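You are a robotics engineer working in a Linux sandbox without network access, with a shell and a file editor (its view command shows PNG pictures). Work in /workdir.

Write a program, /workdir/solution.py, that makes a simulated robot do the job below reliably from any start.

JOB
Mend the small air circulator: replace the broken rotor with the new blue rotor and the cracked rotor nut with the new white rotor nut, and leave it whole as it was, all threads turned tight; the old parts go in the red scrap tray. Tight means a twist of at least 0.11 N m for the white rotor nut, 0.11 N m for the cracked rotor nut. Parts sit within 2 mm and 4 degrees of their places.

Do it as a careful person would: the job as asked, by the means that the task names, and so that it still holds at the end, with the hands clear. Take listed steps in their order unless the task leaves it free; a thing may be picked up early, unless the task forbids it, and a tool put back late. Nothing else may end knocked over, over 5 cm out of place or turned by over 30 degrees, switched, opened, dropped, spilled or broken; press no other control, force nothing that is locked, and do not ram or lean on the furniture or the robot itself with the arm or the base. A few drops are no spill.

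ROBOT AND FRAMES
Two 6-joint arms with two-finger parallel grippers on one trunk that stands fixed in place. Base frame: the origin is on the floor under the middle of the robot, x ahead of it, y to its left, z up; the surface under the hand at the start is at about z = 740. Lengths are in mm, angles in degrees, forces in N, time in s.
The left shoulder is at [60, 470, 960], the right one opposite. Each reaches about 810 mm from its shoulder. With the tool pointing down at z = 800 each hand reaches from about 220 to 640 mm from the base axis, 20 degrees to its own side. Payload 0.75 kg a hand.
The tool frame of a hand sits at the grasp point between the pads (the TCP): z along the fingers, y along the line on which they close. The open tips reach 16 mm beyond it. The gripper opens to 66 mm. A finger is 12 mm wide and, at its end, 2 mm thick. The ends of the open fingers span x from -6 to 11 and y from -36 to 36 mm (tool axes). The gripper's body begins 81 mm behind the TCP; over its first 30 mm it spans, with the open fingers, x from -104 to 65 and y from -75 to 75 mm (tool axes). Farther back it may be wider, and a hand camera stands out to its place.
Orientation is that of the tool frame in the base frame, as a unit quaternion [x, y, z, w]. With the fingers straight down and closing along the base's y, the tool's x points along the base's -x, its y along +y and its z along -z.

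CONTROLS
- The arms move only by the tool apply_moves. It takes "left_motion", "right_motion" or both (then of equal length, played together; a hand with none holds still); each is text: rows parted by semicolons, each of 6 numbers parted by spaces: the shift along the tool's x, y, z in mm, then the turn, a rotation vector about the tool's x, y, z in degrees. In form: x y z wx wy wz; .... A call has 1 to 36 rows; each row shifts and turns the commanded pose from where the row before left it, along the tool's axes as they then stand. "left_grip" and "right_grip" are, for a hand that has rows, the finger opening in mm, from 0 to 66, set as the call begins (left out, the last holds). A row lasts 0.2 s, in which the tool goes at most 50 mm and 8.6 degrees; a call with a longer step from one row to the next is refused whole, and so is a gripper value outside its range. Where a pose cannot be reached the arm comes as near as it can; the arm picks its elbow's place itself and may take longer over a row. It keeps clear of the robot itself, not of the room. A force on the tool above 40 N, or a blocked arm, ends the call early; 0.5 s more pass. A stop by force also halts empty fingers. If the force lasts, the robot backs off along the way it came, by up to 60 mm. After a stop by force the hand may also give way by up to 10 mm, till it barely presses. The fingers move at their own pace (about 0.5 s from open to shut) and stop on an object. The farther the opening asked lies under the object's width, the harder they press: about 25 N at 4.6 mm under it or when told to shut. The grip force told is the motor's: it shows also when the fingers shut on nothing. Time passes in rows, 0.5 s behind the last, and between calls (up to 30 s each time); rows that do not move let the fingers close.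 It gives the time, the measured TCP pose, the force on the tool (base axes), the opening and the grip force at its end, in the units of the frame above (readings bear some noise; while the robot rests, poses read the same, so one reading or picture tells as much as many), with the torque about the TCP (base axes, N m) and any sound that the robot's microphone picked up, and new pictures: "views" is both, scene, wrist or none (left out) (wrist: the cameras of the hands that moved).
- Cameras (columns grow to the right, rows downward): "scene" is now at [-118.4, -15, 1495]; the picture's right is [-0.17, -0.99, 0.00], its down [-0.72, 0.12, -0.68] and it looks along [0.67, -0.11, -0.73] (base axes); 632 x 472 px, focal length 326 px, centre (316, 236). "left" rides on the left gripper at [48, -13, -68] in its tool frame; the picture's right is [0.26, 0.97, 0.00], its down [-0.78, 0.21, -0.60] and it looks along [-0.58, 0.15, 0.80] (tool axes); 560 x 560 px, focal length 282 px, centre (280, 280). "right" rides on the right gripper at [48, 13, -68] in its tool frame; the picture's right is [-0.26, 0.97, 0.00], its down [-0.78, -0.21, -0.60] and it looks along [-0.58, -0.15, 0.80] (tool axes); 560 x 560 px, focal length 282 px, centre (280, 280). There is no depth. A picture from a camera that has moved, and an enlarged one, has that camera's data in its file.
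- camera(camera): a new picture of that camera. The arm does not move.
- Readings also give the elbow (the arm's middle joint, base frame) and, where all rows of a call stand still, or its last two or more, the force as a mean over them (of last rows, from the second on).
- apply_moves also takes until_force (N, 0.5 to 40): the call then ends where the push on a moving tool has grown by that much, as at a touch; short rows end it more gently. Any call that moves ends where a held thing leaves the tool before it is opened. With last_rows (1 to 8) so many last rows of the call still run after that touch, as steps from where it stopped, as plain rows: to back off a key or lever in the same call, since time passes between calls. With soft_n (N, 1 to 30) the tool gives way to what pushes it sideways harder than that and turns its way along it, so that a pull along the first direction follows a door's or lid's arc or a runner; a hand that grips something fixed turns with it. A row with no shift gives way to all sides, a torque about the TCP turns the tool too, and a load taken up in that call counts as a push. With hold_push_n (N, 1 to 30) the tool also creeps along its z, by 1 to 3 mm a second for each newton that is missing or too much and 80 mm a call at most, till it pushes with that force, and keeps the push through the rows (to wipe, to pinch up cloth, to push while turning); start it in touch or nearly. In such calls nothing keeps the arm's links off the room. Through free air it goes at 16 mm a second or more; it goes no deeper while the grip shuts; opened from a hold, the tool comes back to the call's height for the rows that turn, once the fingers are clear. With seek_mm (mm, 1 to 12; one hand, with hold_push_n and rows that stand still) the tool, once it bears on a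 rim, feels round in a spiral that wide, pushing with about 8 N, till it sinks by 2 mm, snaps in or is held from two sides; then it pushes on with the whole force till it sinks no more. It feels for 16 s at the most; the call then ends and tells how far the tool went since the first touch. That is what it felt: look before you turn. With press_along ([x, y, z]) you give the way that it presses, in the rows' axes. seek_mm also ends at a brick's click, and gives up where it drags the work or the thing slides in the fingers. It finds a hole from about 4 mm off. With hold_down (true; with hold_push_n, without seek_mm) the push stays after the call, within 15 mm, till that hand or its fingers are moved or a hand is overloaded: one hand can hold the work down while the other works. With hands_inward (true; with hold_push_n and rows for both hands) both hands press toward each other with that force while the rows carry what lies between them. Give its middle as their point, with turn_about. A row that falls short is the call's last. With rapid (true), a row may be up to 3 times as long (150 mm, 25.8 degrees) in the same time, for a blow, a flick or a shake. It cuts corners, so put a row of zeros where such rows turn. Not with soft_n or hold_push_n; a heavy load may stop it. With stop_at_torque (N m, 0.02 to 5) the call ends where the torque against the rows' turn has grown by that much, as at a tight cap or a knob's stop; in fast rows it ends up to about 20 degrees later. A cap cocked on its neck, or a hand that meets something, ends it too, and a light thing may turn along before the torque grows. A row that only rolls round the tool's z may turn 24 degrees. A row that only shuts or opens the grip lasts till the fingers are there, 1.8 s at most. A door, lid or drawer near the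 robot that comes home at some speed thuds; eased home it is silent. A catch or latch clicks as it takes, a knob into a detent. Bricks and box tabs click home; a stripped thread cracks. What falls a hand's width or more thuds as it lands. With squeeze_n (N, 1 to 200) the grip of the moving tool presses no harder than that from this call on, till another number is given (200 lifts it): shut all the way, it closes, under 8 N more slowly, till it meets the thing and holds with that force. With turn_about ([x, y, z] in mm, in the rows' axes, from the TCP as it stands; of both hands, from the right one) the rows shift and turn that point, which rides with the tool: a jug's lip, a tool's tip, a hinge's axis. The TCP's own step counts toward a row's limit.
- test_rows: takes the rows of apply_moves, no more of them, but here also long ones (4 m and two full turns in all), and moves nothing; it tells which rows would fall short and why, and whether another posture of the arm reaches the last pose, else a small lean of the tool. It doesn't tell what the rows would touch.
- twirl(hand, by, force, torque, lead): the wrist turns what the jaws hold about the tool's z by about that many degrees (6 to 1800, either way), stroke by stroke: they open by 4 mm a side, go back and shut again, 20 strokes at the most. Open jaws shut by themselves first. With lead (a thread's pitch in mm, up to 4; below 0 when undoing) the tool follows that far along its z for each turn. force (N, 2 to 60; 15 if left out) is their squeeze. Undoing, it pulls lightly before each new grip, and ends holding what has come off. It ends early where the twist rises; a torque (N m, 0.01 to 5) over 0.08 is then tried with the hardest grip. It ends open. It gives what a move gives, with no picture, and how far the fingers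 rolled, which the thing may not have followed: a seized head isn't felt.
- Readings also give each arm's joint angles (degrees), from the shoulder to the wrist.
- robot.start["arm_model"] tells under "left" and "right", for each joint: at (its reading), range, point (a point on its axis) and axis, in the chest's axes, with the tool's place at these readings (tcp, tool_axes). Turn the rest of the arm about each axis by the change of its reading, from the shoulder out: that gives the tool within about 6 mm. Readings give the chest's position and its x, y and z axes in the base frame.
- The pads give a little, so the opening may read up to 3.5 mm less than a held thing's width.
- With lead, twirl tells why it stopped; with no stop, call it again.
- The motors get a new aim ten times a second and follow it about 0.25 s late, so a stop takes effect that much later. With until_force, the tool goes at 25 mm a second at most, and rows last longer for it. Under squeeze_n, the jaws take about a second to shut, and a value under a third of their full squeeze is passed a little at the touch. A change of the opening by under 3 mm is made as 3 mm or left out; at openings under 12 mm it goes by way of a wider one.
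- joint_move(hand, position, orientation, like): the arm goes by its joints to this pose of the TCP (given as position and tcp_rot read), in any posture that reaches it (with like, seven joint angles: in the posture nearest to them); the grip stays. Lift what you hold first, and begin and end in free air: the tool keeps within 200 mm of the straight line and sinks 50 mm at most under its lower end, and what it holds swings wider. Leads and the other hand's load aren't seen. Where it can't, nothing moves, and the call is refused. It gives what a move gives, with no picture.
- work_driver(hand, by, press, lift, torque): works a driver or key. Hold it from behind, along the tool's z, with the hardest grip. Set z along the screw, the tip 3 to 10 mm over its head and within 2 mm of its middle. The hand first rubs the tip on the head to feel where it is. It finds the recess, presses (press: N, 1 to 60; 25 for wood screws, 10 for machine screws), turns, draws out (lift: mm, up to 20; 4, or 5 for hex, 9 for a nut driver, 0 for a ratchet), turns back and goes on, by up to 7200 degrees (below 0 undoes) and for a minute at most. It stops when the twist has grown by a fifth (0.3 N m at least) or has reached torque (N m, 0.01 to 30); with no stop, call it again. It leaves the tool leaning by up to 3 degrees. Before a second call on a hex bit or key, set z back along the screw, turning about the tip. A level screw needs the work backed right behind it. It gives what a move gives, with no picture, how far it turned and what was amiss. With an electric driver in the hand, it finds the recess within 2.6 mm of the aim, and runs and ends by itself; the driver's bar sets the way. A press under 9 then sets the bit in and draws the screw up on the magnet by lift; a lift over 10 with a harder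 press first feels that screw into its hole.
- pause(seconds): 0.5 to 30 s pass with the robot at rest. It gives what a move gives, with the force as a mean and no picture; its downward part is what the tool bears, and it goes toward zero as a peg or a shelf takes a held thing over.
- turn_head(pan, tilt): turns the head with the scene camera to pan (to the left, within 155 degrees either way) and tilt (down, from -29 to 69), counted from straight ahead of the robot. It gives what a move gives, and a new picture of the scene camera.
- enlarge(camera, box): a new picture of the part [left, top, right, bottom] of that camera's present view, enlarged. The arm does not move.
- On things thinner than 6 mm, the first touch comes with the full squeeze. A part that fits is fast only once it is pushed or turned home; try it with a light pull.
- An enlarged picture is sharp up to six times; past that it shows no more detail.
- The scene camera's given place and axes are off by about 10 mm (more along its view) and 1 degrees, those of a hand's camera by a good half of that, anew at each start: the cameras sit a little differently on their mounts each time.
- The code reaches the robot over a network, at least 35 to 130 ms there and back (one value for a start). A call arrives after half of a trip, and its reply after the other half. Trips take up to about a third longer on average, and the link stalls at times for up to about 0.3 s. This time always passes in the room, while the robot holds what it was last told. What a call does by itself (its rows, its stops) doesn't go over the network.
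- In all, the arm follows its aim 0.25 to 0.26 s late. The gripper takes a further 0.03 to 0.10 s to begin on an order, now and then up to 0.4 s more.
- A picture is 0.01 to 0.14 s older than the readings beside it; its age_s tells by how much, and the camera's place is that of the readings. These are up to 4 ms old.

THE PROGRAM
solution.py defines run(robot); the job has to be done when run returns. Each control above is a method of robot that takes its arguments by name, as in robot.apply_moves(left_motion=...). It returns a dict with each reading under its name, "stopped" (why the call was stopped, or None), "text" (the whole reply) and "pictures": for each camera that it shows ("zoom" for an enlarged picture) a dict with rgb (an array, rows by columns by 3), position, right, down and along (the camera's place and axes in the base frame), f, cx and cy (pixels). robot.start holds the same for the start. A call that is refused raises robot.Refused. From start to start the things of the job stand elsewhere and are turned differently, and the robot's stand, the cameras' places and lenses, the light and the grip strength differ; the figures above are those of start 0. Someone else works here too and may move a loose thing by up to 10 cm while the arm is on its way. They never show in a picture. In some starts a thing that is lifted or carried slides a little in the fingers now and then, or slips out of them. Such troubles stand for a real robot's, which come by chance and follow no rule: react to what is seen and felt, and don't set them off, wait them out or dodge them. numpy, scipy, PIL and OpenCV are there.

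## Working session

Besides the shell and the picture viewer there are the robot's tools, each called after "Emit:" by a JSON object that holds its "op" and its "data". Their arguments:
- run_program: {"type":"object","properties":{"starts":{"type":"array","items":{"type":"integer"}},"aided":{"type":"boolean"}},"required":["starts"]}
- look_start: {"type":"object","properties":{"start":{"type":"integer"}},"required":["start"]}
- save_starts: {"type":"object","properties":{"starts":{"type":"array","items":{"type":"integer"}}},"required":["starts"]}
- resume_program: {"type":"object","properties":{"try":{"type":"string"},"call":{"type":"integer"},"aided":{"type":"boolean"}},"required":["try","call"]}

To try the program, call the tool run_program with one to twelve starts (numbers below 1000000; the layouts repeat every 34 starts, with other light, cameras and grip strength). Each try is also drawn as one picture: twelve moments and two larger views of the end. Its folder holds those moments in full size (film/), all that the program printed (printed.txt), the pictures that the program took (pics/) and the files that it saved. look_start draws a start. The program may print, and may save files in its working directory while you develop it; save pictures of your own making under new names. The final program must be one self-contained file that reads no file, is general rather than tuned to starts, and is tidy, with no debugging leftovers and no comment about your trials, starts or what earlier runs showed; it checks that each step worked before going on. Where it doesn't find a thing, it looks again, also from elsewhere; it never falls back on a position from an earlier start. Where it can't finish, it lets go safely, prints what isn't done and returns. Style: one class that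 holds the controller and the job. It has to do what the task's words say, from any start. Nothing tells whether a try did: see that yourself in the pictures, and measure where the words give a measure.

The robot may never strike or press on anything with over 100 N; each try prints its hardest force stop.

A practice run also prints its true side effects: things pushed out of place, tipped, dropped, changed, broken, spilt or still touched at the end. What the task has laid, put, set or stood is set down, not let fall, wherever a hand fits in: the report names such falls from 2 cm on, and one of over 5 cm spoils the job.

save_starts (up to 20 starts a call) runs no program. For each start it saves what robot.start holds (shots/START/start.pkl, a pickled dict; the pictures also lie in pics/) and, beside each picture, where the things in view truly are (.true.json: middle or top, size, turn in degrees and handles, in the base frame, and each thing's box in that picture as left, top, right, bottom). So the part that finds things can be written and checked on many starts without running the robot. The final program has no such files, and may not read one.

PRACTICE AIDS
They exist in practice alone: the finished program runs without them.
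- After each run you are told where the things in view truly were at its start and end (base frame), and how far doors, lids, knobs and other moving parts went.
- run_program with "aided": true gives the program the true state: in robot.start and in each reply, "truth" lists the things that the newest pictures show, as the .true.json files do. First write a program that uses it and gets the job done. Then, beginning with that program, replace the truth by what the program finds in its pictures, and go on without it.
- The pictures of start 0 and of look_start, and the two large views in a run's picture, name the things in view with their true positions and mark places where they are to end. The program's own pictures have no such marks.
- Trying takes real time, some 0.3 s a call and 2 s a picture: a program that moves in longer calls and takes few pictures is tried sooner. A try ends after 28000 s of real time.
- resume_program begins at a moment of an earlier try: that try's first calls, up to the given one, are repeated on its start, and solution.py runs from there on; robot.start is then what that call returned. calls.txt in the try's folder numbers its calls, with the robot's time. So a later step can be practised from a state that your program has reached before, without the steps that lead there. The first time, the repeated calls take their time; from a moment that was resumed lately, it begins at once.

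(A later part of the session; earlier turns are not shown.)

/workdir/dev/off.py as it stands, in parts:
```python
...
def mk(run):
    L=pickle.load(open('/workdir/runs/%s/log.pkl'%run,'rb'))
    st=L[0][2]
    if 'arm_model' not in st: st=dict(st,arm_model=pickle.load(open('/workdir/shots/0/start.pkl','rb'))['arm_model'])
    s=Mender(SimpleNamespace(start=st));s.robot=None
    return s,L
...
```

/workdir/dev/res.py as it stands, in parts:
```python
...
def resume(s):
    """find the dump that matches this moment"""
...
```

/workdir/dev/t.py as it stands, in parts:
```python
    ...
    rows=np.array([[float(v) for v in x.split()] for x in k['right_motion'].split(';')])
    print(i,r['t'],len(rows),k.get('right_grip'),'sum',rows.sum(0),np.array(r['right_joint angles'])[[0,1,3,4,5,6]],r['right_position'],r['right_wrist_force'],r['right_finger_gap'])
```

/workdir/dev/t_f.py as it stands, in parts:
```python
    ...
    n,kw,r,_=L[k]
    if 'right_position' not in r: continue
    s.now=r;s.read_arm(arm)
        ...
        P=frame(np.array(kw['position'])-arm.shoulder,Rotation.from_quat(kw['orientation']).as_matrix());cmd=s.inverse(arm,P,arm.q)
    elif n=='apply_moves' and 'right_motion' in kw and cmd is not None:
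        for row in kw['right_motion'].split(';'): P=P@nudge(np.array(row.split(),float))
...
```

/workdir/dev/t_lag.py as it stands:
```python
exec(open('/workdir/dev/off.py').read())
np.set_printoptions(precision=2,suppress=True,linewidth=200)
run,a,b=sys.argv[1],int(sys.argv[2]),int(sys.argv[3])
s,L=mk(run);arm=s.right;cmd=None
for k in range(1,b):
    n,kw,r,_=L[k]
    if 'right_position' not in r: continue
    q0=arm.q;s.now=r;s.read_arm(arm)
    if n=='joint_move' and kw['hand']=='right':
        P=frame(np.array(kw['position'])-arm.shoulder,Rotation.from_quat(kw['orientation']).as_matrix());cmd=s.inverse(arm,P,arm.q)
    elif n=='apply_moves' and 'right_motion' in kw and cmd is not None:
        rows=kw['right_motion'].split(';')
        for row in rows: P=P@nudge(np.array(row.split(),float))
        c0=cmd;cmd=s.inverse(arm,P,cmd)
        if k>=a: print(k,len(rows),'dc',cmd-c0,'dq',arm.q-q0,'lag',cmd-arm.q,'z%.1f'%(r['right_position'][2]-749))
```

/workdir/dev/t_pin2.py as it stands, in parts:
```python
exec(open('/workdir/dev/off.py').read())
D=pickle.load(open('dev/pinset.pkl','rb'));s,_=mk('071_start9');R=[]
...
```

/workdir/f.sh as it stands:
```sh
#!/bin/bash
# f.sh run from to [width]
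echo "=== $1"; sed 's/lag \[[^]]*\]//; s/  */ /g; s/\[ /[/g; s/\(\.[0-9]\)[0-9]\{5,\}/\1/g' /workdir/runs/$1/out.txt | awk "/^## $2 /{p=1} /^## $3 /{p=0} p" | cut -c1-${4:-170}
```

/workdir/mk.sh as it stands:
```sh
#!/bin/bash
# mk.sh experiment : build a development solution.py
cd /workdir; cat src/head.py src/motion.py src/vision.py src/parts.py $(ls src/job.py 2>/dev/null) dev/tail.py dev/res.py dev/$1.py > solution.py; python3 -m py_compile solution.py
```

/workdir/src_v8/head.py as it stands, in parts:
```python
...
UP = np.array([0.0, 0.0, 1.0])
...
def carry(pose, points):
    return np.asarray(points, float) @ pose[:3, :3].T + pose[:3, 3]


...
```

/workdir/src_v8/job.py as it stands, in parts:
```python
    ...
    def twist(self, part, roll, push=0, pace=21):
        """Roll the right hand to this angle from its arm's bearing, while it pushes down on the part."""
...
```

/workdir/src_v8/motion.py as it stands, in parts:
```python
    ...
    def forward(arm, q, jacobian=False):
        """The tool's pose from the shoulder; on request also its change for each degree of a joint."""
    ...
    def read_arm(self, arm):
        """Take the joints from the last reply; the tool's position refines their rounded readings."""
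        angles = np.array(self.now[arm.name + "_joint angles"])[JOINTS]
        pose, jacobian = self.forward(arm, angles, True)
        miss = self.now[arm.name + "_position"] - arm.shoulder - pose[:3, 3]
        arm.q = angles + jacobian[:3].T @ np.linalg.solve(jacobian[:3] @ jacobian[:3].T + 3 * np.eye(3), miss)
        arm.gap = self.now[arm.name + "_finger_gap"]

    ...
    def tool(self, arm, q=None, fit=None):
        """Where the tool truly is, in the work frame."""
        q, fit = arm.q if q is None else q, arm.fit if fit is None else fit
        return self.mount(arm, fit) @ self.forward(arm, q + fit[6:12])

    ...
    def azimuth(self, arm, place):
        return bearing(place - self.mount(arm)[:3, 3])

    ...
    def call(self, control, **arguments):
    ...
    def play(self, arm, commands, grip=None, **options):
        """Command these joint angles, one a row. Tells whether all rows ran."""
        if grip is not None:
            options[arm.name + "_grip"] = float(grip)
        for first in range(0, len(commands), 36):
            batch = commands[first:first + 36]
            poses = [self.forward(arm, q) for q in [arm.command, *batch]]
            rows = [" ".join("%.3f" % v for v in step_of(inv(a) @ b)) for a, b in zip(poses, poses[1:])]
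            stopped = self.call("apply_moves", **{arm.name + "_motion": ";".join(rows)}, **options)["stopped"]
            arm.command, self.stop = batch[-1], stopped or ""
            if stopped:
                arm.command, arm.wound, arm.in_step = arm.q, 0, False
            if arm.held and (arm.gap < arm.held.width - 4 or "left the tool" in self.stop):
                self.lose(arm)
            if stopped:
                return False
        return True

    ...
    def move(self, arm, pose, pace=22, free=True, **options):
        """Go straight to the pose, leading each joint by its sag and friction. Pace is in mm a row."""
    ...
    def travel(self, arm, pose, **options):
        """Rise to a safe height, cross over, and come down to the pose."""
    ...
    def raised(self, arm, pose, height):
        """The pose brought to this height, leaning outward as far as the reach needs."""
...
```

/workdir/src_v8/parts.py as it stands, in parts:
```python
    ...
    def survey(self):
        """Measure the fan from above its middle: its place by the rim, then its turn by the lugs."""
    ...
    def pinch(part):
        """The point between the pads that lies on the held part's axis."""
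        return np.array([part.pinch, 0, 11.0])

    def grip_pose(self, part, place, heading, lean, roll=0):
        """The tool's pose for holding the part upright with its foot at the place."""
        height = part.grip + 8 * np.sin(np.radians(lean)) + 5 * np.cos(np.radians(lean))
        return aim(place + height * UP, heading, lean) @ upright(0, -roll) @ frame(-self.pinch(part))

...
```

```bash
cd /workdir && cat dev/tail.py; cat dev/res.py; cat dev/off.py
```

```text
import pickle, sys, time, traceback, os
np.set_printoptions(precision=1,suppress=True,linewidth=200)
class Logged:
    def __init__(self, robot):
        self._r=robot; self.start=robot.start; self.Refused=robot.Refused
        self.log=[('start',{},self._strip(robot.start),None)]; self.tag=None; self.base=0
    def _strip(self,r):
        d=dict(r)
        if d.get('pictures'): d['pictures']={c:{k:v for k,v in p.items() if k!='rgb'} for c,p in d['pictures'].items()}
        return d
    def n(self): return self.base+len(self.log)-1
    def __getattr__(self,n):
        f=getattr(self._r,n)
        def g(**k):
            r=f(**k); self.log.append((n,k,self._strip(r),self.tag))
            if r.get('stopped'): print('  STOP',self.n(),n,r['stopped'][:110])
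            snd=[l for l in r.get('text','').split('\n') if 'sound' in l.lower() or 'heard' in l.lower()]
            if snd: print('  SOUND',self.n(),r.get('heard'))
            return r
        return g
    def save(self): pickle.dump(self.log,open('log.pkl','wb'))
def things(s): return [s.fan,s.tray,*s.parts]
def dump(s,name='state'):
    T=things(s)
    d=dict(head=s.head_error,origin=s.origin,greys=s.greys,true0=s.true0,n=s.robot.n(),arms=[{k:v for k,v in vars(a).items() if k!='held'}|{'held':[i for i,t in enumerate(T) if t is a.held]} for a in s.arms],
           things=[{k:v for k,v in vars(t).items() if k in('pose','state','level','proud','refuted','in_hand','lean','latched','seen','shaken','width')} for t in T])
    pickle.dump(d,open(name+'.pkl','wb'));print('== dump',name,'call',s.robot.n(),'t',s.now['t'])
def load(s,f):
    d=pickle.load(open('/workdir/runs/'+f+'.pkl','rb'));T=things(s);s.origin,s.greys,s.true0=d['origin'],d['greys'],d['true0']
    s.head_error=d.get('head',np.eye(4))
    if s.robot: s.robot.base=d['n']
    for t,x in zip(T,d['things']): vars(t).update(x)
    for a,x in zip(s.arms,d['arms']): vars(a).update(x);a.wound=x.get('wound',0);a.friction=x.get('friction',FRICTION.copy());a.held=T[x['held'][0]] if x['held'] else None
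TN={'guard':'front guard',"fan's rim":'small fan body','fan':'small fan body','scrap tray':'red scrap tray'}
def truth(s,name,near=None):
    L=[(np.r_[t['centre'][:2],t['foot_top_z'][0]]-s.true0,t['yaw'],t['tilt']) for t in s.robot.log[-1][2].get('truth',[]) if t['name']==TN.get(name,name) and 'centre' in t]
    if near is not None: L=sorted(L,key=lambda x:norm(x[0]-near))[:1]
    return ' '.join('%s y%d t%d'%(p.round().astype(int).tolist(),y+90,t) for p,y,t in L)
def tr(s,*names):
    s.call('camera',camera='scene');return ' | '.join(n+' '+truth(s,n) for n in names)
def ps(P): return '%s y%.1f t%.1f'%(P[:3,3],turn_of(P),np.degrees(np.arccos(min(1,P[2,2]))))
def st(s,a,p=np.zeros(3)):
    return '%d pt %s lag %s F %s Mz %.2f gap %.1f'%(s.robot.n(),carry(s.tool(a),p),a.command-s.aim_for(a,a.q),np.array(s.now[a.name+'_wrist_force']),s.now[a.name+'_ft_torque'][2],a.gap)
def spy(s,verbose=True):
    last={};M=Mender
    def match(view,relative,shape,*a,**k):
        r=M.match(s,view,relative,shape,*a,**k);last.update(r=r,view=view,shape=shape,rs=last.get('rs',[])[-3:]+[r]);return r
    def show():
        r=last['r'];return 'h%d s%.2f o%.0f'%(r.hits,r.share,r.odds)
    def save(tag):
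        v,r=last['view'],last['r'];im=np.clip(v.image*s.greys[v.camera],0,255)[...,::-1].astype(np.uint8).copy()
        for u in s.project(v,carry(r.pose,last['shape'](inv(r.pose)[:3,3])[:,:3])):
            if abs(u).max()<2000: cv2.circle(im,(int(u[0]),int(u[1])),1,(0,255,0) if s.shown(v,u) else (0,0,255),-1)
        cv2.imwrite('o_%03d_%s.jpg'%(s.robot.n(),tag.replace(' ','_')),im)
        raw=np.clip(v.image*s.greys[v.camera],0,255)[...,::-1].round().astype(np.uint8)
        pickle.dump(dict(view={k:x for k,x in vars(v).items() if k not in('image','hidden')},png=cv2.imencode('.png',raw)[1],hid=cv2.imencode('.png',v.hidden)[1],grey=s.greys[v.camera],tag=tag,pose=r.pose,before=last.get('before')),open('o_%03d.pkl'%s.robot.n(),'wb'))
    def locate(view,thing,span):
        last['before']=dict(pose=thing.pose,level=thing.level,span=span,states=[p.state for p in s.parts])
        ok=M.locate(s,view,thing,span)
        save(thing.name)
        print('  ',s.robot.n(),'loc' if ok else 'NOLOC',thing.name,show(),ps(view.pose@last['r'].pose),'T',truth(s,thing.name,(s.fan if thing is s.rim else thing).pose[:3,3]));return ok
    def measure_hold(arm):
        p=arm.held;b=p.in_hand;last['before']=dict(in_hand=b,lens=s.lens(arm,arm.fit),states=[p.state for p in s.parts]);ok=M.measure_hold(s,arm);save('held '+p.name)
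        print('  ',s.robot.n(),'hold' if ok else 'NOHOLD',p.name,show(),'d',step_of(p.in_hand@inv(b))[3:],p.in_hand[:3,3]-b[:3,3],ps(s.tool(arm)@p.in_hand),'T',truth(s,p.name,(s.tool(arm)@p.in_hand)[:3,3]));return ok
    def sight_scene(arm,view,share):
        last['before']=None;ok=M.sight_scene(s,arm,view,share);save('cal');print('%s%d/%.2f'%('' if ok else 'NO',last['r'].hits,last['r'].share),end=' ');return ok
    def search(t):
        M.search(s,t);print('   search',t.name,ps(t.pose),'T',truth(s,t.name))
    def plan(arm,part,places,leans=range(0,51,5)):
        return M.plan(s,arm,part,places,leans)
    def approach(arm,part,heading,lean,roll=0):
        print('  ',s.robot.n(),'approach',arm.name,part.name,'hd %.0f lean %d roll %d'%(heading,lean,roll));M.approach(s,arm,part,heading,lean,roll)
    def shut_on(arm,part):
        try: M.shut_on(s,arm,part)
        finally:
            if part.state!='fitted' or 'nut' not in part.name or VERBOSE: print('   shut',st(s,arm,s.pinch(part)))
    def creep(arm,point,goal,push=0,sticky=1):
        r=M.creep(s,arm,point,goal,push,sticky)
        if sys._getframe(1).f_code.co_name=='lower': lows.append('%.1f/%.1f'%(carry(s.tool(arm),point)[2],s.now[arm.name+'_wrist_force'][2]))
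        elif sys._getframe(1).f_code.co_name!='settle': print('  ',s.robot.n(),'creep',goal,push,'err',carry(s.tool(arm),point)-goal,'Fz',s.now[arm.name+'_wrist_force'][2])
        else: errs.append(carry(s.tool(arm),point)-goal)
        return r
    errs=[];lows=[]
    def lower(arm,point,level,force):
        lows.clear();a=carry(s.tool(arm),point);r=M.lower(s,arm,point,level,force)
        print('  ',s.robot.n(),'lower',a,'to %.1f/%d:'%(level[2],force),*lows,carry(s.tool(arm),point)[:2]);return r
    def settle(arm,point,goal,slack=.6,tries=10):
        errs.clear();e0=carry(s.tool(arm),point)-goal;r=M.settle(s,arm,point,goal,slack,tries)
        if slack<.6: print('   settle',e0,len(errs),*errs[-2:],'fr',(arm.friction*100).astype(int))
        return r
    def twist(nut,end,push=0,pace=21):
        start=-s.right.q[5];r=M.twist(s,nut,end,push,pace)
        if s.right.gap<30 and abs(end-start)<12 and s.now['right_ft_torque'][2]<np.median(s.twists+[.08])+.1: print('%.2f'%s.now['right_ft_torque'][2],end=' ')
        elif s.right.gap<30 or nut is s.guard and not s.right.held: print('   tw',s.robot.n(),'%.0f'%(end-start),'p%.1f'%nut.proud,carry(s.tool(s.right),s.pinch(nut))-nut.pose[:3,3],'Mz',s.now['right_ft_torque'][2],'j6 %.2f'%((s.right.command-s.right.q)[5]),tr(s,nut.name,'fan') if VERBOSE and 'white' in nut.name else '')
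        return r
    def let_go(part):
        M.let_go(s,part)
        if part in s.pins: print('   letgo',st(s,s.right,s.pinch(part)),tr(s,'fan','guard','guard pin'))
    def tint_map(view,t,centre,span):
        r=M.tint_map(s,view,t,centre,span)
        if span<200: print('   tint',t.name,'%.2f'%r[0].max(),r[1].reshape(-1,3)[r[0].argmax()],'T',truth(s,t.name))
        return r
    def land(arm,heading,offset=0):
        lows.clear();last.pop('hang',None);P=[];az=s.azimuth(arm,s.fan.pose[:3,3]);part=arm.held
        try:
            for p in M.land(s,arm,heading,offset):
                P.append(np.r_[spin(-az*UP)@p,1.6*turn_of(inv(s.fan.pose)@s.tool(arm)@part.in_hand)*(heading is None)]);yield p
        finally:
            if P:
                P=np.array(P);k=np.abs(P[:,2]-.3).argmin()
                print('  ',s.robot.n(),'land',part.name,offset if np.any(offset) else '','n%d z0 %.0f at'%(len(P),P[0,2]),P[k],'end',P[-1],'F%.0f'%s.now[arm.name+'_wrist_force'][2],*lows[-2:])
    def pin_patches():
        r=M.pin_patches(s);T=s.robot.log[-1][2].get('truth',[])
        P=sorted([t for t in T if t['name']=='guard pin' and 'centre' in t],key=lambda t:t['centre'][1])
        h=last.setdefault('hang',r)
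        if h is not r: lows.append('<%s A%s z%s T%s>'%((100*(np.abs(r-h)>.25).sum((1,2))/((r+h>0).sum((1,2))+1)).astype(int),(h>0).sum((1,2))//4,s.pin_depths(),[(int(t['centre'][2]-749-112),t['tilt']) for t in P]))
        return r
    def lose(arm):
        print('   LOSE',arm.held.name,ps(s.tool(arm)@arm.held.in_hand));M.lose(s,arm)
    for f in (land,pin_patches,tint_map,let_go,lose,match,locate,measure_hold,sight_scene,search,approach,shut_on,creep,twist,settle,lower): setattr(s,f.__name__,f)
VERBOSE=False
def go(s,first=0,last=99):
    for k,(name,step) in list(enumerate(s.steps()))[first:last]:
        print('##',k,name)
        def noisy():
            try: step()
            except Setback as e:
                print('  SETBACK',s.robot.n(),[(p.name,p.state,ps(p.pose),truth(s,p.name)) for p in s.parts if p.state=='missing' or p.name in str(e) and 'slipped' in str(e)]);raise
        if not s.attempt(name,noisy): print('GAVE UP');return
        dump(s,'s%02d'%(k+1))
    for a in s.arms: s.park(a)
def run(robot):
    r=Logged(robot); out=sys.stdout; sys.stdout=open('out.txt','w',buffering=1); t0=time.time()
    try:
        s=Mender(r);spy(s);s.true0=np.array([[*t['centre'][:2],749] for t in s.now.get('truth',[]) if t['name']=='small fan body']+[[0,0,749]])[0]
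        main(s)
    except Exception: traceback.print_exc(file=sys.stdout)
    finally: print('real time',round(time.time()-t0),'cpu',round(time.process_time()));r.save(); sys.stdout.close(); sys.stdout=out
import glob
def resume(s):
    """find the dump that matches this moment"""
    if s.now['t']<1: return 0
    L=[]
    for f in sorted(glob.glob('/workdir/runs/*/s[01]*.pkl'))[::-1]:
        d=pickle.load(open(f,'rb'));L.append((abs(d['arms'][1]['q']-s.right.q).max()+abs(d['arms'][0]['q']-s.left.q).max(),len(L),f))
    e,_,f=min(L);print('resumed',f[14:],e)
    if e>2: raise Exception('no dump')
    load(s,f[14:-4]);return int(f[-6:-4])
"""offline helpers"""
import sys,pickle,glob,subprocess,numpy as np,cv2
sys.path.insert(0,'/workdir')
src=''.join(open('/workdir/src/%s.py'%n).read() for n in('head','motion','vision','parts','job'))+open('/workdir/dev/tail.py').read()
exec(src)
def mk(run):
    L=pickle.load(open('/workdir/runs/%s/log.pkl'%run,'rb'))
    st=L[0][2]
    if 'arm_model' not in st: st=dict(st,arm_model=pickle.load(open('/workdir/shots/0/start.pkl','rb'))['arm_model'])
    s=Mender(SimpleNamespace(start=st));s.robot=None
    return s,L
def lview(f):
    d=pickle.load(open(f,'rb'));v=SimpleNamespace(**d['view']);v.image=cv2.imdecode(d['png'],1)[...,::-1].astype(np.float32)/d['grey'];v.hidden=cv2.imdecode(d['hid'],0);return d,v
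```

```bash
cd /workdir && python3 dev/t_lag.py 074_start33 152 200 | sed 's/  */ /g; s/\[ /[/g'
```

```text
152 3 dc [0.66 -0.61 0. 0. -0.25 -0. ] dq [0.19 0.01 -0.46 -0. -0.36 0.1 ] lag [0.26 -1.16 -0.54 0.07 0.08 0.06] z126.3
153 3 dc [-0.67 0.79 -0. 0. 0.54 0. ] dq [-0.31 0.3 -0.16 0.2 0.83 -0. ] lag [-0.1 -0.66 -0.37 -0.13 -0.21 0.06] z123.8
154 3 dc [0.51 -0.51 -0. -0. -0.21 0. ] dq [0.01 0.02 -0.46 0. 0.23 0. ] lag [0.4 -1.19 0.09 -0.13 -0.65 0.06] z126.1
155 3 dc [0.07 0.8 0.37 0. 0.03 0. ] dq [0.06 0.03 0.88 -0.01 -0.88 0. ] lag [0.41 -0.42 -0.42 -0.12 0.26 0.06] z121.2
156 3 dc [-0.28 -0.68 0. 0. -0.24 -0. ] dq [0.01 0.17 -0.77 -0.2 0.8 0. ] lag [0.11 -1.27 0.35 0.08 -0.77 0.06] z123.4
157 1 dc [0. 0. -0. 0. 0. -0.] dq [0.03 0.01 0.01 0.01 -0.1 0. ] lag [0.08 -1.28 0.34 0.07 -0.67 0.06] z123.3
158 18 dc [0.03 1.04 0.26 -0.01 0.83 86.39] dq [-0.04 0.24 -0.23 -0.01 0. -273.1 ] lag [0.14 -0.48 0.83 0.07 0.16 359.56] z122.1
159 3 dc [-0.03 -0.62 -1.42 0.01 -0.21 0.45] dq [0.01 0. -0.03 0. 0.06 0. ] lag [0.11 -1.1 -0.56 0.08 -0.1 360.01] z122.2
160 1 dc [0. 0. -0. -0. 0. -0.] dq [0. 0. 0. 0. 0. 0.] lag [0.11 -1.1 -0.56 0.08 -0.1 360.01] z122.2
161 15 dc [0. 0. -0. -0. 0.06 -89.95] dq [-0. 0.24 -0.86 0.1 0.12 269.9 ] lag [0.11 -1.34 0.3 -0.02 -0.16 0.16] z124.4
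163 3 dc [0. 0.24 -0.89 -0. 1.01 0. ] dq [0. 0.01 -0.5 -0.1 1.29 -0. ] lag [0.11 -1.12 -0.1 0.07 -0.45 0.16] z126.6
164 3 dc [0.34 0.88 0. 0. 0.04 0. ] dq [0.24 0.78 -0.11 0.01 -0.01 0. ] lag [0.21 -1.02 0.02 0.06 -0.4 0.16] z119.1
165 3 dc [-0.55 -1.21 0.33 -0. -0.04 0. ] dq [-0.1 -0.02 0.29 0.17 -0.2 -0. ] lag [-0.25 -2.21 0.06 -0.11 -0.24 0.16] z117.7
166 3 dc [-0.13 -0.29 0. -0. -0.16 -0. ] dq [-0.1 -0.26 0.5 -0.17 -0.63 0. ] lag [-0.27 -2.24 -0.44 0.06 0.23 0.16] z117.8
167 3 dc [0.28 0.74 -0.33 0. -0.22 -0. ] dq [0. -0.02 -0. 0. -0.29 0. ] lag [0. -1.48 -0.77 0.06 0.3 0.16] z118.1
168 1 dc [-0. 0. -0. -0. 0. -0.] dq [-0.04 0.22 -0.48 0.09 0.71 -0. ] lag [0.04 -1.71 -0.29 -0.03 -0.41 0.16] z118.2
169 17 dc [0.03 1.03 0.64 -0.02 0.51 89.5 ] dq [-0.09 -0.17 0.37 0. -0.39 -270.1 ] lag [0.16 -0.51 -0.02 -0.05 0.49 359.76] z118.0
170 3 dc [-0.16 -1.04 -0.64 0.02 -0.49 0. ] dq [0.03 -0.5 0.91 -0.09 -0.59 -0.2 ] lag [-0.03 -1.05 -1.57 0.06 0.59 359.96] z118.3
171 1 dc [0. 0. -0. -0. 0. -0.] dq [-0.02 0.02 -0.23 0.19 0.35 0. ] lag [-0.01 -1.06 -1.34 -0.13 0.24 359.96] z119.3
172 15 dc [0. 0. 0.02 0.03 -0.16 -89.49] dq [-0. 0.2 -1.54 -0.1 0.57 270.3 ] lag [-0.01 -1.26 0.22 0. -0.49 0.16] z125.6
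174 3 dc [0.31 -0.25 -0.99 0. 1.46 0. ] dq [-0. 0.02 -1.51 -0. 1.88 0.1 ] lag [0.31 -1.52 0.74 0. -0.91 0.06] z133.2
175 3 dc [0.07 1.43 -0. 0. 0.98 0. ] dq [0.07 0.85 0.41 -0.01 0.35 0. ] lag [0.31 -0.95 0.32 0.01 -0.28 0.07] z122.0
176 3 dc [-0.59 -1.31 0. -0. -0.55 -0. ] dq [-0.08 0.11 -1.4 0.11 0.5 0. ] lag [-0.2 -2.37 1.72 -0.1 -1.33 0.07] z128.4
177 3 dc [0.25 1.7 0. 0. 0.92 -0. ] dq [0.03 0.73 1.03 -0.29 0.1 -0. ] lag [0.02 -1.39 0.69 0.2 -0.51 0.06] z115.2
178 3 dc [-0. -0.32 0. -0. -0. -0. ] dq [-0.03 0.1 -0.56 0.09 0.35 0. ] lag [0.05 -1.82 1.25 0.11 -0.86 0.06] z117.1
179 1 dc [0. 0. -0. -0. 0. -0.] dq [-0.21 0.29 -0.68 -0.1 0.43 0. ] lag [0.26 -2.11 1.93 0.21 -1.29 0.06] z117.7
180 17 dc [0.03 1.03 -0.06 -0.1 0.71 89.49] dq [0.3 -0.29 0.6 0. -0.41 -270.1 ] lag [-0.01 -0.79 1.26 0.11 -0.17 359.66] z117.5
181 3 dc [0.06 -1.03 -0.62 -0.01 -0.24 0. ] dq [0. 0.26 -0.54 0. 0.47 -0.2 ] lag [0.05 -2.08 1.18 0.1 -0.88 359.86] z117.6
182 1 dc [-0. 0. -0. -0. 0. -0.] dq [0. 0.03 0.23 0. -0.18 -0. ] lag [0.05 -2.12 0.95 0.1 -0.7 359.86] z116.0
183 15 dc [0. 0. -0. -0. 0.05 -89.5 ] dq [-0.11 -0.12 1.16 -0.1 -0.54 270.1 ] lag [0.15 -2. -0.21 0.2 -0.12 0.26] z111.1
185 3 dc [-0.49 -1.64 0.91 -0. -1.25 0. ] dq [0. -1.31 0.94 0. -1.35 0.1 ] lag [-0.34 -2.33 -0.24 0.2 -0.02 0.16] z119.8
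186 3 dc [-0.08 -0.49 0. -0. -0.44 -0. ] dq [-0.11 -0.83 0.59 0.1 -0.69 0. ] lag [-0.31 -1.99 -0.83 0.1 0.23 0.16] z125.3
187 3 dc [0.31 0.35 -0.33 0. -0.29 0. ] dq [-0. -0.03 -0.11 0.1 -0.05 -0. ] lag [0. -1.6 -1.06 0. -0.01 0.16] z126.2
188 1 dc [0. 0. -0. 0. 0. 0.] dq [0.04 0.03 -0.1 0.01 0.28 -0. ] lag [-0.04 -1.63 -0.95 -0.01 -0.29 0.16] z126.4
189 17 dc [0.03 1.03 0.64 -0.01 0.32 89.5 ] dq [-0.18 0.06 0.01 0.07 -0.07 -270.2 ] lag [0.17 -0.66 -0.32 -0.09 0.1 359.86] z125.8
190 3 dc [-0.17 -1.03 -0.63 0.01 -0.17 -0. ] dq [0.02 -0.07 0.13 -0.09 -0.08 -0.1 ] lag [-0.02 -1.62 -1.09 0.01 0.01 359.96] z125.9
191 1 dc [0. 0. -0. -0. 0. -0.] dq [0. 0. 0. 0. 0. 0.] lag [-0.02 -1.62 -1.09 0.01 0.01 359.96] z125.9
192 15 dc [0. 0. -0. -0. 0. -89.49] dq [-0.01 -0.02 -0.62 -0.2 -0.02 270.3 ] lag [-0.01 -1.6 -0.47 0.21 0.03 0.16] z129.5
194 3 dc [0.5 0.86 -0.7 0. 0.65 -0. ] dq [0.11 0.01 -0.4 0.1 0.9 0. ] lag [0.37 -0.75 -0.77 0.11 -0.22 0.16] z131.3
195 3 dc [-0.35 0.32 0. 0. 0.23 -0. ] dq [0.04 0.44 -0.72 0.01 0.71 0. ] lag [-0.01 -0.87 -0.05 0.09 -0.69 0.16] z130.5
196 3 dc [-0. 0.4 0.33 0. 0.37 -0. ] dq [-0. 0.14 0.73 -0. -0.58 0. ] lag [-0.01 -0.6 -0.45 0.1 0.26 0.16] z125.2
197 3 dc [0. -0.76 -0. -0. -0.58 -0. ] dq [-0.01 0.01 -0.8 -0. 0.59 -0. ] lag [-0. -1.37 0.36 0.1 -0.91 0.16] z129.4
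198 1 dc [0. 0. -0. -0. 0. -0.] dq [0.06 0.03 -0.04 -0.01 -0.01 -0. ] lag [-0.06 -1.41 0.4 0.11 -0.9 0.16] z129.3
199 17 dc [0.03 1.03 0.17 0. 0.66 89.5 ] dq [-0.19 -0.12 0.48 0.1 -0.47 -270.1 ] lag [0.15 -0.25 0.08 0.01 0.23 359.76] z128.0
```

```bash
cd /workdir && for r in 7 26 17 4; do ./f.sh 074_start$r 2 3 120 | grep -E '^ tw|===' ; done
```

```text
=== 074_start7
 tw 139 30 p0.0 [0.1 -0.4 10.5] Mz -0.09 j6 -0.55 
 tw 156 272 p0.0 [1.8 -0.5 8.8] Mz -0.12 j6 -0.65 
 tw 167 270 p0.8 [0. 0.2 7.9] Mz -0.08 j6 -0.35 
 tw 177 270 p1.5 [0.6 -0.1 10.9] Mz -0.07 j6 -0.35 
 tw 184 270 p2.2 [-0.6 0.1 11.8] Mz -0.1 j6 -0.45 
 tw 192 270 p3.0 [0.5 0.3 7.8] Mz -0.1 j6 -0.55 
 tw 200 270 p3.8 [0.3 -0.2 8.7] Mz -0.09 j6 -0.55 
 tw 211 270 p4.5 [1.9 0.5 12.4] Mz -0.13 j6 -0.45 
 tw 222 270 p5.2 [-1.6 -0.1 4.9] Mz -0.06 j6 -0.05 
 tw 233 270 p6.0 [-2.1 -0.5 15.3] Mz -0.06 j6 -0.45 
 tw 242 270 p6.1 [1.3 -0.4 12.7] Mz -0.11 j6 -0.45 
=== 074_start26
 tw 145 28 p0.0 [-1.7 -3.8 8.2] Mz -0.07 j6 -0.45 
 tw 165 270 p0.0 [0. -1.1 10.1] Mz -0.04 j6 -0.05 
 tw 174 270 p0.8 [0.6 -0.7 8.9] Mz -0.08 j6 -0.45 
 tw 182 270 p1.5 [-1.6 -3.2 7.1] Mz -0.06 j6 -0.35 
 tw 192 270 p2.2 [-0.8 -1.6 7.1] Mz -0.07 j6 -0.05 
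 tw 203 270 p3.0 [1. -1.1 11.3] Mz -0.11 j6 -0.35 
 tw 214 269 p3.8 [1.4 -0.7 9.8] Mz -0.06 j6 -0.25 
 tw 225 270 p4.5 [-0.2 -0.8 9.8] Mz -0.06 j6 -0.25 
 tw 235 270 p5.2 [0.2 -0.8 9.7] Mz -0.07 j6 -0.35 
 tw 246 270 p6.0 [-1.2 -2.1 10.2] Mz -0.09 j6 -0.35 
 tw 257 270 p6.1 [-1.9 -1.6 15.9] Mz -0.11 j6 -0.35 
=== 074_start17
 tw 138 28 p0.0 [0.2 -0.4 10.2] Mz -0.09 j6 -0.45 
 tw 154 270 p0.0 [-0.2 -0.5 10.4] Mz -0.07 j6 -0.35 
 tw 162 270 p0.8 [0.8 -1. 11.5] Mz -0.08 j6 -0.65 
 tw 170 270 p1.5 [0.6 0.2 12.5] Mz -0.05 j6 -0.65 
 tw 179 270 p2.2 [-0.3 -0. 10.5] Mz -0.09 j6 -0.65 
 tw 190 270 p3.0 [-0. 0.1 11.2] Mz -0.08 j6 -0.55 
 tw 201 270 p3.8 [0.9 -0.1 12.6] Mz -0.05 j6 -0.75 
 tw 212 270 p4.5 [0.6 -0.1 11.6] Mz -0.04 j6 -0.55 
 tw 223 270 p5.2 [1.6 -1.1 12. ] Mz -0.05 j6 -0.65 
 tw 234 270 p6.0 [0. -0. 9.9] Mz -0.06 j6 -0.65 
 tw 241 270 p6.1 [-0.1 -0. 11.1] Mz -0.06 j6 -0.55 
=== 074_start4
 tw 135 27 p0.0 [0.1 -0.6 8.7] Mz -0.16 j6 -0.75 
 tw 153 268 p0.0 [-0.7 -0.3 11.3] Mz -0.1 j6 -0.55 
 tw 164 270 p0.8 [0.8 0. 10.2] Mz -0.08 j6 -0.45 
 tw 171 270 p1.5 [0.4 -0.1 7.6] Mz -0.08 j6 -0.45 
 tw 182 270 p2.2 [0.1 -1. 9.1] Mz -0.06 j6 -0.25 
 tw 191 270 p3.0 [0.1 -0.2 10.1] Mz -0.08 j6 -0.55 
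 tw 198 270 p3.8 [-0.8 0.1 9.2] Mz -0.11 j6 -0.45 
 tw 206 270 p4.5 [0.5 -0.3 9.7] Mz -0.12 j6 -0.55 
 tw 214 270 p5.2 [-0.1 -0.4 11.1] Mz -0.1 j6 -0.45 
 tw 225 270 p6.0 [-0.8 -0.2 11.7] Mz -0.1 j6 0.05 
 tw 236 269 p6.1 [-1.2 0.3 8.9] Mz -0.08 j6 0.15 
```

```bash
cd /workdir && cat > dev/t_el.py <<'E'
exec(open('/workdir/dev/off.py').read())
np.set_printoptions(precision=2,suppress=True,linewidth=200)
R=[]
for d in sorted(glob.glob('/workdir/runs/07[0-4]_*')+glob.glob('/workdir/runs/06[0-9]_*')):
    try: s,L=mk(d.split('/')[-1])
    except Exception: continue
    arm=s.right
    for k in range(1,len(L)):
        n,kw,r,_=L[k]
        if 'right_position' not in r: continue
        q0=arm.q;p0=np.array(s.now['right_position']);s.now=r;s.read_arm(arm)
        if n=='apply_moves' and 'right_motion' in kw and not np.any(np.array(kw['right_motion'].replace(';',' ').split(),float)) and kw.get('right_grip',0)>0:
            R.append((arm.q[2],norm(carry(s.forward(arm,arm.q),[0,0,-200])),abs(arm.q-q0)[2],abs(r['right_position'][2]-p0[2])))
R=np.array(R)
for a,b in zip((0,16,20,24,28,32,36,40,50,60,80),(16,20,24,28,32,36,40,50,60,80,170)):
    m=(R[:,0]>=a)&(R[:,0]<b)
    if m.any(): print(a,b,m.sum(),'reach %.0f'%R[m,1].mean(),'dq3 mean %.2f p90 %.2f'%(R[m,2].mean(),np.percentile(R[m,2],90)),'dz %.2f p90 %.2f'%(R[m,3].mean(),np.percentile(R[m,3],90)))
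E
python3 dev/t_el.py; python3 - <<'E'
exec(open('/workdir/dev/off.py').read())
for run in ('074_start33','074_start7','074_start26','074_start17','074_start4'):
    s,L=mk(run)
    print(run,[ (k,L[k][2]['right_joint angles'][3]) for k in range(160,200,6) if 'right_position' in L[k][2]], L[170][2].get('right_position'), s.right.shoulder)
E
```

```text
28 32 1 reach 596 dq3 mean 0.13 p90 0.13 dz 1.40 p90 1.40
32 36 11 reach 594 dq3 mean 0.32 p90 0.72 dz 1.69 p90 4.00
36 40 69 reach 589 dq3 mean 0.15 p90 0.38 dz 0.73 p90 1.72
40 50 121 reach 581 dq3 mean 0.14 p90 0.41 dz 0.73 p90 1.80
50 60 129 reach 561 dq3 mean 0.08 p90 0.22 dz 0.35 p90 1.00
60 80 176 reach 533 dq3 mean 0.05 p90 0.16 dz 0.35 p90 1.15
80 170 315 reach 399 dq3 mean 0.02 p90 0.04 dz 0.20 p90 0.60
074_start33 [(160, 37.6), (166, 36.9), (172, 35.9), (178, 33.9), (190, 36.1), (196, 35.1)] [467.9, -34.3, 867.3] [  60. -470.  960.]
074_start7 [(166, 36.8), (172, 37.4), (178, 37.3), (184, 37.3), (190, 37.8)] [468.0, -30.5, 871.0] [  60. -470.  960.]
074_start26 [(160, 39.4), (166, 37.9), (172, 38.3), (184, 38.7), (190, 39.8)] [471.1, -42.5, 868.7] [  60. -470.  960.]
074_start17 [(160, 58.5), (172, 58.2), (178, 58.5), (184, 59.3), (190, 59.0), (196, 58.7)] [519.9, -185.7, 875.3] [  60. -470.  960.]
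074_start4 [(160, 67.4), (166, 67.9), (172, 67.7), (178, 67.8), (184, 68.2), (190, 68.4), (196, 68.9)] [519.8, -237.1, 869.9] [  60. -470.  960.]
```

```bash
cd /workdir && cat > dev/p6.py <<'E'
def main(s):
    resume(s);np.set_printoptions(precision=2)
    arm,nut=s.right,s.old_nut
    s.survey();hd=s.azimuth(arm,nut.pose[:3,3])
    for lean in (4,8,12):
        pose=s.grip_pose(nut,nut.pose[:3,3]+25*UP,hd,lean,-135)
        s.travel(arm,s.raised(arm,pose,pose[2,3]+30));s.move(arm,s.raised(arm,pose,pose[2,3]))
        print('lean',lean,arm.q)
        def show(t): print('  ',t,arm.q-arm.command,carry(s.tool(arm),s.pinch(nut)))
        for roll in (135,-135,135,-135):
            show('start')
            for k in range(2): s.call('pause',seconds=1);show('pause')
            for k in range(3): s.play(arm,[arm.command]);show('zero ')
            s.twist(nut,roll)
E
./mk.sh p6
```

```text
(no output)
```

Emit:
{"op": "resume_program", "data": {"try": "074_start33", "call": 124, "aided": true}}

```text
start 33: the program ran to its end; ended at 349 s after 85 calls; force stops 0; side effects: none; picture: runs/075_start33/film.png
truly, at the start (base frame, mm): blue rotor middle [520.0, 139.0, 763.0], turned -90.0 degrees; front guard middle [470.0, -35.0, 864.0], turned -90.0 degrees; white rotor nut middle [321.0, -5.0, 758.0], turned 66.0 degrees; guard pin middle [470.0, 57.0, 854.0], turned -90.0 degrees; guard pin middle [470.0, -127.0, 854.0], turned -90.0 degrees; broken rotor middle [463.0, -38.0, 835.0], turned -90.0 degrees; cracked rotor nut middle [470.0, -35.0, 858.0], turned -90.0 degrees; red scrap tray top [450.0, 319.0, 753.0], turned -90.0 degrees; red scrap tray middle [450.0, 319.0, 760.0], turned -90.0 degrees; small fan body middle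 [470.0, -35.0, 804.0], turned -90.0 degrees; fan parts board middle [450.0, 30.0, 750.0], turned -90.0 degrees; small air circulator leaflet middle [747.0, 52.0, 873.0], turned -95.0 degrees
truly, at the end (base frame, mm): blue rotor middle [520.0, 139.0, 763.0], turned -90.0 degrees; front guard middle [448.0, -454.0, 761.0], turned -90.0 degrees; white rotor nut middle [321.0, -5.0, 758.0], turned 66.0 degrees; guard pin middle [448.0, -362.0, 753.0], turned -73.0 degrees; guard pin middle [447.0, -546.0, 753.0], turned -83.0 degrees; broken rotor middle [462.0, -39.0, 835.0], turned -89.0 degrees; cracked rotor nut middle [470.0, -35.0, 858.0], turned -89.0 degrees; red scrap tray top [450.0, 319.0, 753.0], turned -90.0 degrees; small fan body middle [470.0, -35.0, 804.0], turned -89.0 degrees; fan parts board middle [450.0, 30.0, 750.0], turned -90.0 degrees; small air circulator leaflet middle [747.0, 52.0, 873.0], turned -95.0 degrees; red scrap tray middle [450.0, 319.0, 760.0], turned -90.0 degrees
```

```bash
cd /workdir && sed 's/  */ /g; s/\[ /[/g' runs/075*/out.txt
```

```text
resumed 074_start33/s02.pkl 0.05660796849005756
 128 loc fan's rim h86 s0.89 o0 [-0.11 -0.16 0.2 ] y-0.3 t0.1 T [0, 0, 0] y1 t0
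 128 loc fan h133 s0.99 o0 [-0.16 -0.18 0.22] y0.5 t0.0 T [0, 0, 0] y1 t0
lean 4 [46.97 51.7 38.52 -0.41 83.03 137.9 ]
 start [0.14 0.12 1.17 0.06 -0.44 0. ] [-0.43 -1.96 138.63]
 pause [0.14 0.12 1.17 0.06 -0.44 0. ] [-0.43 -1.96 138.63]
 pause [0.14 0.12 1.17 0.06 -0.44 0. ] [-0.43 -1.96 138.63]
 zero [0.14 0.12 1.17 0.06 -0.44 0. ] [-0.43 -1.96 138.63]
 zero [0.14 0.12 1.17 0.06 -0.44 0. ] [-0.43 -1.96 138.63]
 zero [0.14 0.12 1.17 0.06 -0.44 0. ] [-0.43 -1.96 138.63]
 start [0.1 0.93 0.4 -0.02 -0.08 0.45] [1.02 -1.25 138.34]
 pause [0.1 0.93 0.4 -0.02 -0.08 0.45] [1.02 -1.25 138.34]
 pause [0.1 0.93 0.4 -0.02 -0.08 0.45] [1.02 -1.25 138.34]
 zero [0.1 0.93 0.4 -0.02 -0.08 0.45] [1.02 -1.25 138.34]
 zero [0.1 0.93 0.4 -0.02 -0.08 0.45] [1.02 -1.25 138.34]
 zero [0.1 0.93 0.4 -0.02 -0.08 0.45] [1.02 -1.25 138.34]
 start [0.13 1.22 -0.07 -0.01 0.15 -0.25] [1.44 -0.55 138.73]
 pause [0.13 1.23 0.08 -0.01 -0.01 -0.25] [1.41 -0.5 137.84]
 pause [0.13 1.23 0.08 -0.01 -0.01 -0.25] [1.41 -0.5 137.84]
 zero [0.13 1.23 0.08 -0.01 -0.01 -0.25] [1.41 -0.5 137.84]
 zero [0.13 1.23 0.08 -0.01 -0.01 -0.25] [1.41 -0.5 137.84]
 zero [0.13 1.23 0.08 -0.01 -0.01 -0.25] [1.41 -0.5 137.84]
 start [0.11 1.19 0.55 -0.12 0.29 0.45] [0.66 -2.03 137.93]
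 pause [0.11 1.19 0.55 -0.12 0.29 0.45] [0.66 -2.03 137.93]
 pause [0.11 1.19 0.55 -0.12 0.29 0.45] [0.66 -2.03 137.93]
 zero [0.11 1.19 0.55 -0.12 0.29 0.45] [0.66 -2.03 137.93]
 zero [0.11 1.19 0.55 -0.12 0.29 0.45] [0.66 -2.03 137.93]
 zero [0.11 1.19 0.55 -0.12 0.29 0.45] [0.66 -2.03 137.93]
lean 8 [47.26 49.98 42.72 -0.51 79.03 138.3 ]
 start [-0.24 2.26 0.18 -0.1 0.3 0.01] [-1.8 0.47 134.38]
 pause [-0.24 2.26 0.18 -0.1 0.3 0.01] [-1.8 0.47 134.38]
 pause [-0.24 2.26 0.18 -0.1 0.3 0.01] [-1.8 0.47 134.38]
 zero [-0.24 2.26 0.18 -0.1 0.3 0.01] [-1.8 0.47 134.38]
 zero [-0.24 2.26 0.18 -0.1 0.3 0.01] [-1.8 0.47 134.38]
 zero [-0.24 2.26 0.18 -0.1 0.3 0.01] [-1.8 0.47 134.38]
 start [-0.2 1.95 0.23 0.02 0.14 0.25] [-2.84 0.78 136.49]
 pause [-0.2 1.94 0.23 0.02 0.15 0.25] [-2.84 0.79 136.59]
 pause [-0.2 1.94 0.23 0.02 0.15 0.25] [-2.84 0.79 136.59]
 zero [-0.2 1.94 0.23 0.02 0.15 0.25] [-2.84 0.79 136.59]
 zero [-0.2 1.94 0.23 0.02 0.15 0.25] [-2.84 0.79 136.59]
 zero [-0.2 1.94 0.23 0.02 0.15 0.25] [-2.84 0.79 136.59]
 start [-0.17 1.95 0.6 0.12 0.22 -0.45] [-4.85 -0.62 134.81]
 pause [-0.17 1.95 0.6 0.12 0.22 -0.45] [-4.85 -0.62 134.81]
 pause [-0.17 1.95 0.6 0.12 0.22 -0.45] [-4.85 -0.62 134.81]
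 zero [-0.17 1.95 0.6 0.12 0.22 -0.45] [-4.85 -0.62 134.81]
 zero [-0.18 1.95 0.59 0.12 0.21 -0.45] [-4.75 -0.63 134.81]
 zero [-0.18 1.95 0.59 0.12 0.21 -0.45] [-4.75 -0.63 134.81]
 start [-0.17 1.94 -0.32 -0.1 0.55 0.45] [-3.72 -0.19 139.8 ]
 pause [-0.17 1.94 -0.32 -0.1 0.55 0.45] [-3.72 -0.19 139.8 ]
 pause [-0.17 1.94 -0.32 -0.1 0.55 0.45] [-3.72 -0.19 139.8 ]
 zero [-0.17 1.94 -0.32 -0.1 0.55 0.45] [-3.72 -0.19 139.8 ]
 zero [-0.17 1.94 -0.32 -0.1 0.55 0.45] [-3.72 -0.19 139.8 ]
 zero [-0.17 1.94 -0.32 -0.1 0.55 0.45] [-3.72 -0.19 139.8 ]
lean 12 [47.29 44.64 52.5 -0.5 70.38 138.1 ]
 start [-0.21 2.1 0.47 -0.1 -0.04 -0.16] [-3.18 -0.61 138.07]
 pause [-0.21 2.1 0.47 -0.1 -0.04 -0.16] [-3.18 -0.61 138.07]
 pause [-0.21 2.1 0.47 -0.1 -0.04 -0.16] [-3.18 -0.61 138.07]
 zero [-0.21 2.1 0.47 -0.1 -0.04 -0.16] [-3.18 -0.61 138.07]
 zero [-0.21 2.1 0.47 -0.1 -0.04 -0.16] [-3.18 -0.61 138.07]
 zero [-0.21 2.1 0.47 -0.1 -0.04 -0.16] [-3.18 -0.61 138.07]
 start [-0.21 2.06 0.25 0. 0.36 0.15] [-4.14 -0.9 139.36]
 pause [-0.21 2.06 0.25 0. 0.36 0.15] [-4.14 -0.9 139.36]
 pause [-0.21 2.06 0.25 0. 0.36 0.15] [-4.14 -0.9 139.36]
 zero [-0.21 2.06 0.25 0. 0.36 0.15] [-4.14 -0.9 139.36]
 zero [-0.21 2.06 0.25 0. 0.36 0.15] [-4.14 -0.9 139.36]
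 zero [-0.21 2.06 0.25 0. 0.36 0.15] [-4.14 -0.9 139.36]
 start [-0.2 2.06 0.43 0. -0.07 -0.15] [-4.78 -1.66 138.27]
 pause [-0.2 2.06 0.43 0. -0.07 -0.15] [-4.78 -1.66 138.27]
 pause [-0.2 2.06 0.43 0. -0.07 -0.15] [-4.78 -1.66 138.27]
 zero [-0.2 2.06 0.43 0. -0.07 -0.15] [-4.78 -1.66 138.27]
 zero [-0.2 2.06 0.43 0. -0.07 -0.15] [-4.78 -1.66 138.27]
 zero [-0.2 2.06 0.43 0. -0.07 -0.15] [-4.78 -1.66 138.27]
 start [-0.16 2.05 0.52 0.02 0.05 0.15] [-5.97 -2.04 137.75]
 pause [-0.16 2.05 0.52 0.02 0.05 0.15] [-5.97 -2.04 137.75]
 pause [-0.16 2.05 0.52 0.02 0.05 0.15] [-5.97 -2.04 137.75]
 zero [-0.16 2.05 0.52 0.02 0.05 0.15] [-5.97 -2.04 137.75]
 zero [-0.16 2.05 0.52 0.02 0.05 0.15] [-5.97 -2.04 137.75]
 zero [-0.16 2.05 0.52 0.02 0.05 0.15] [-5.97 -2.04 137.75]
real time 68 cpu 1
```

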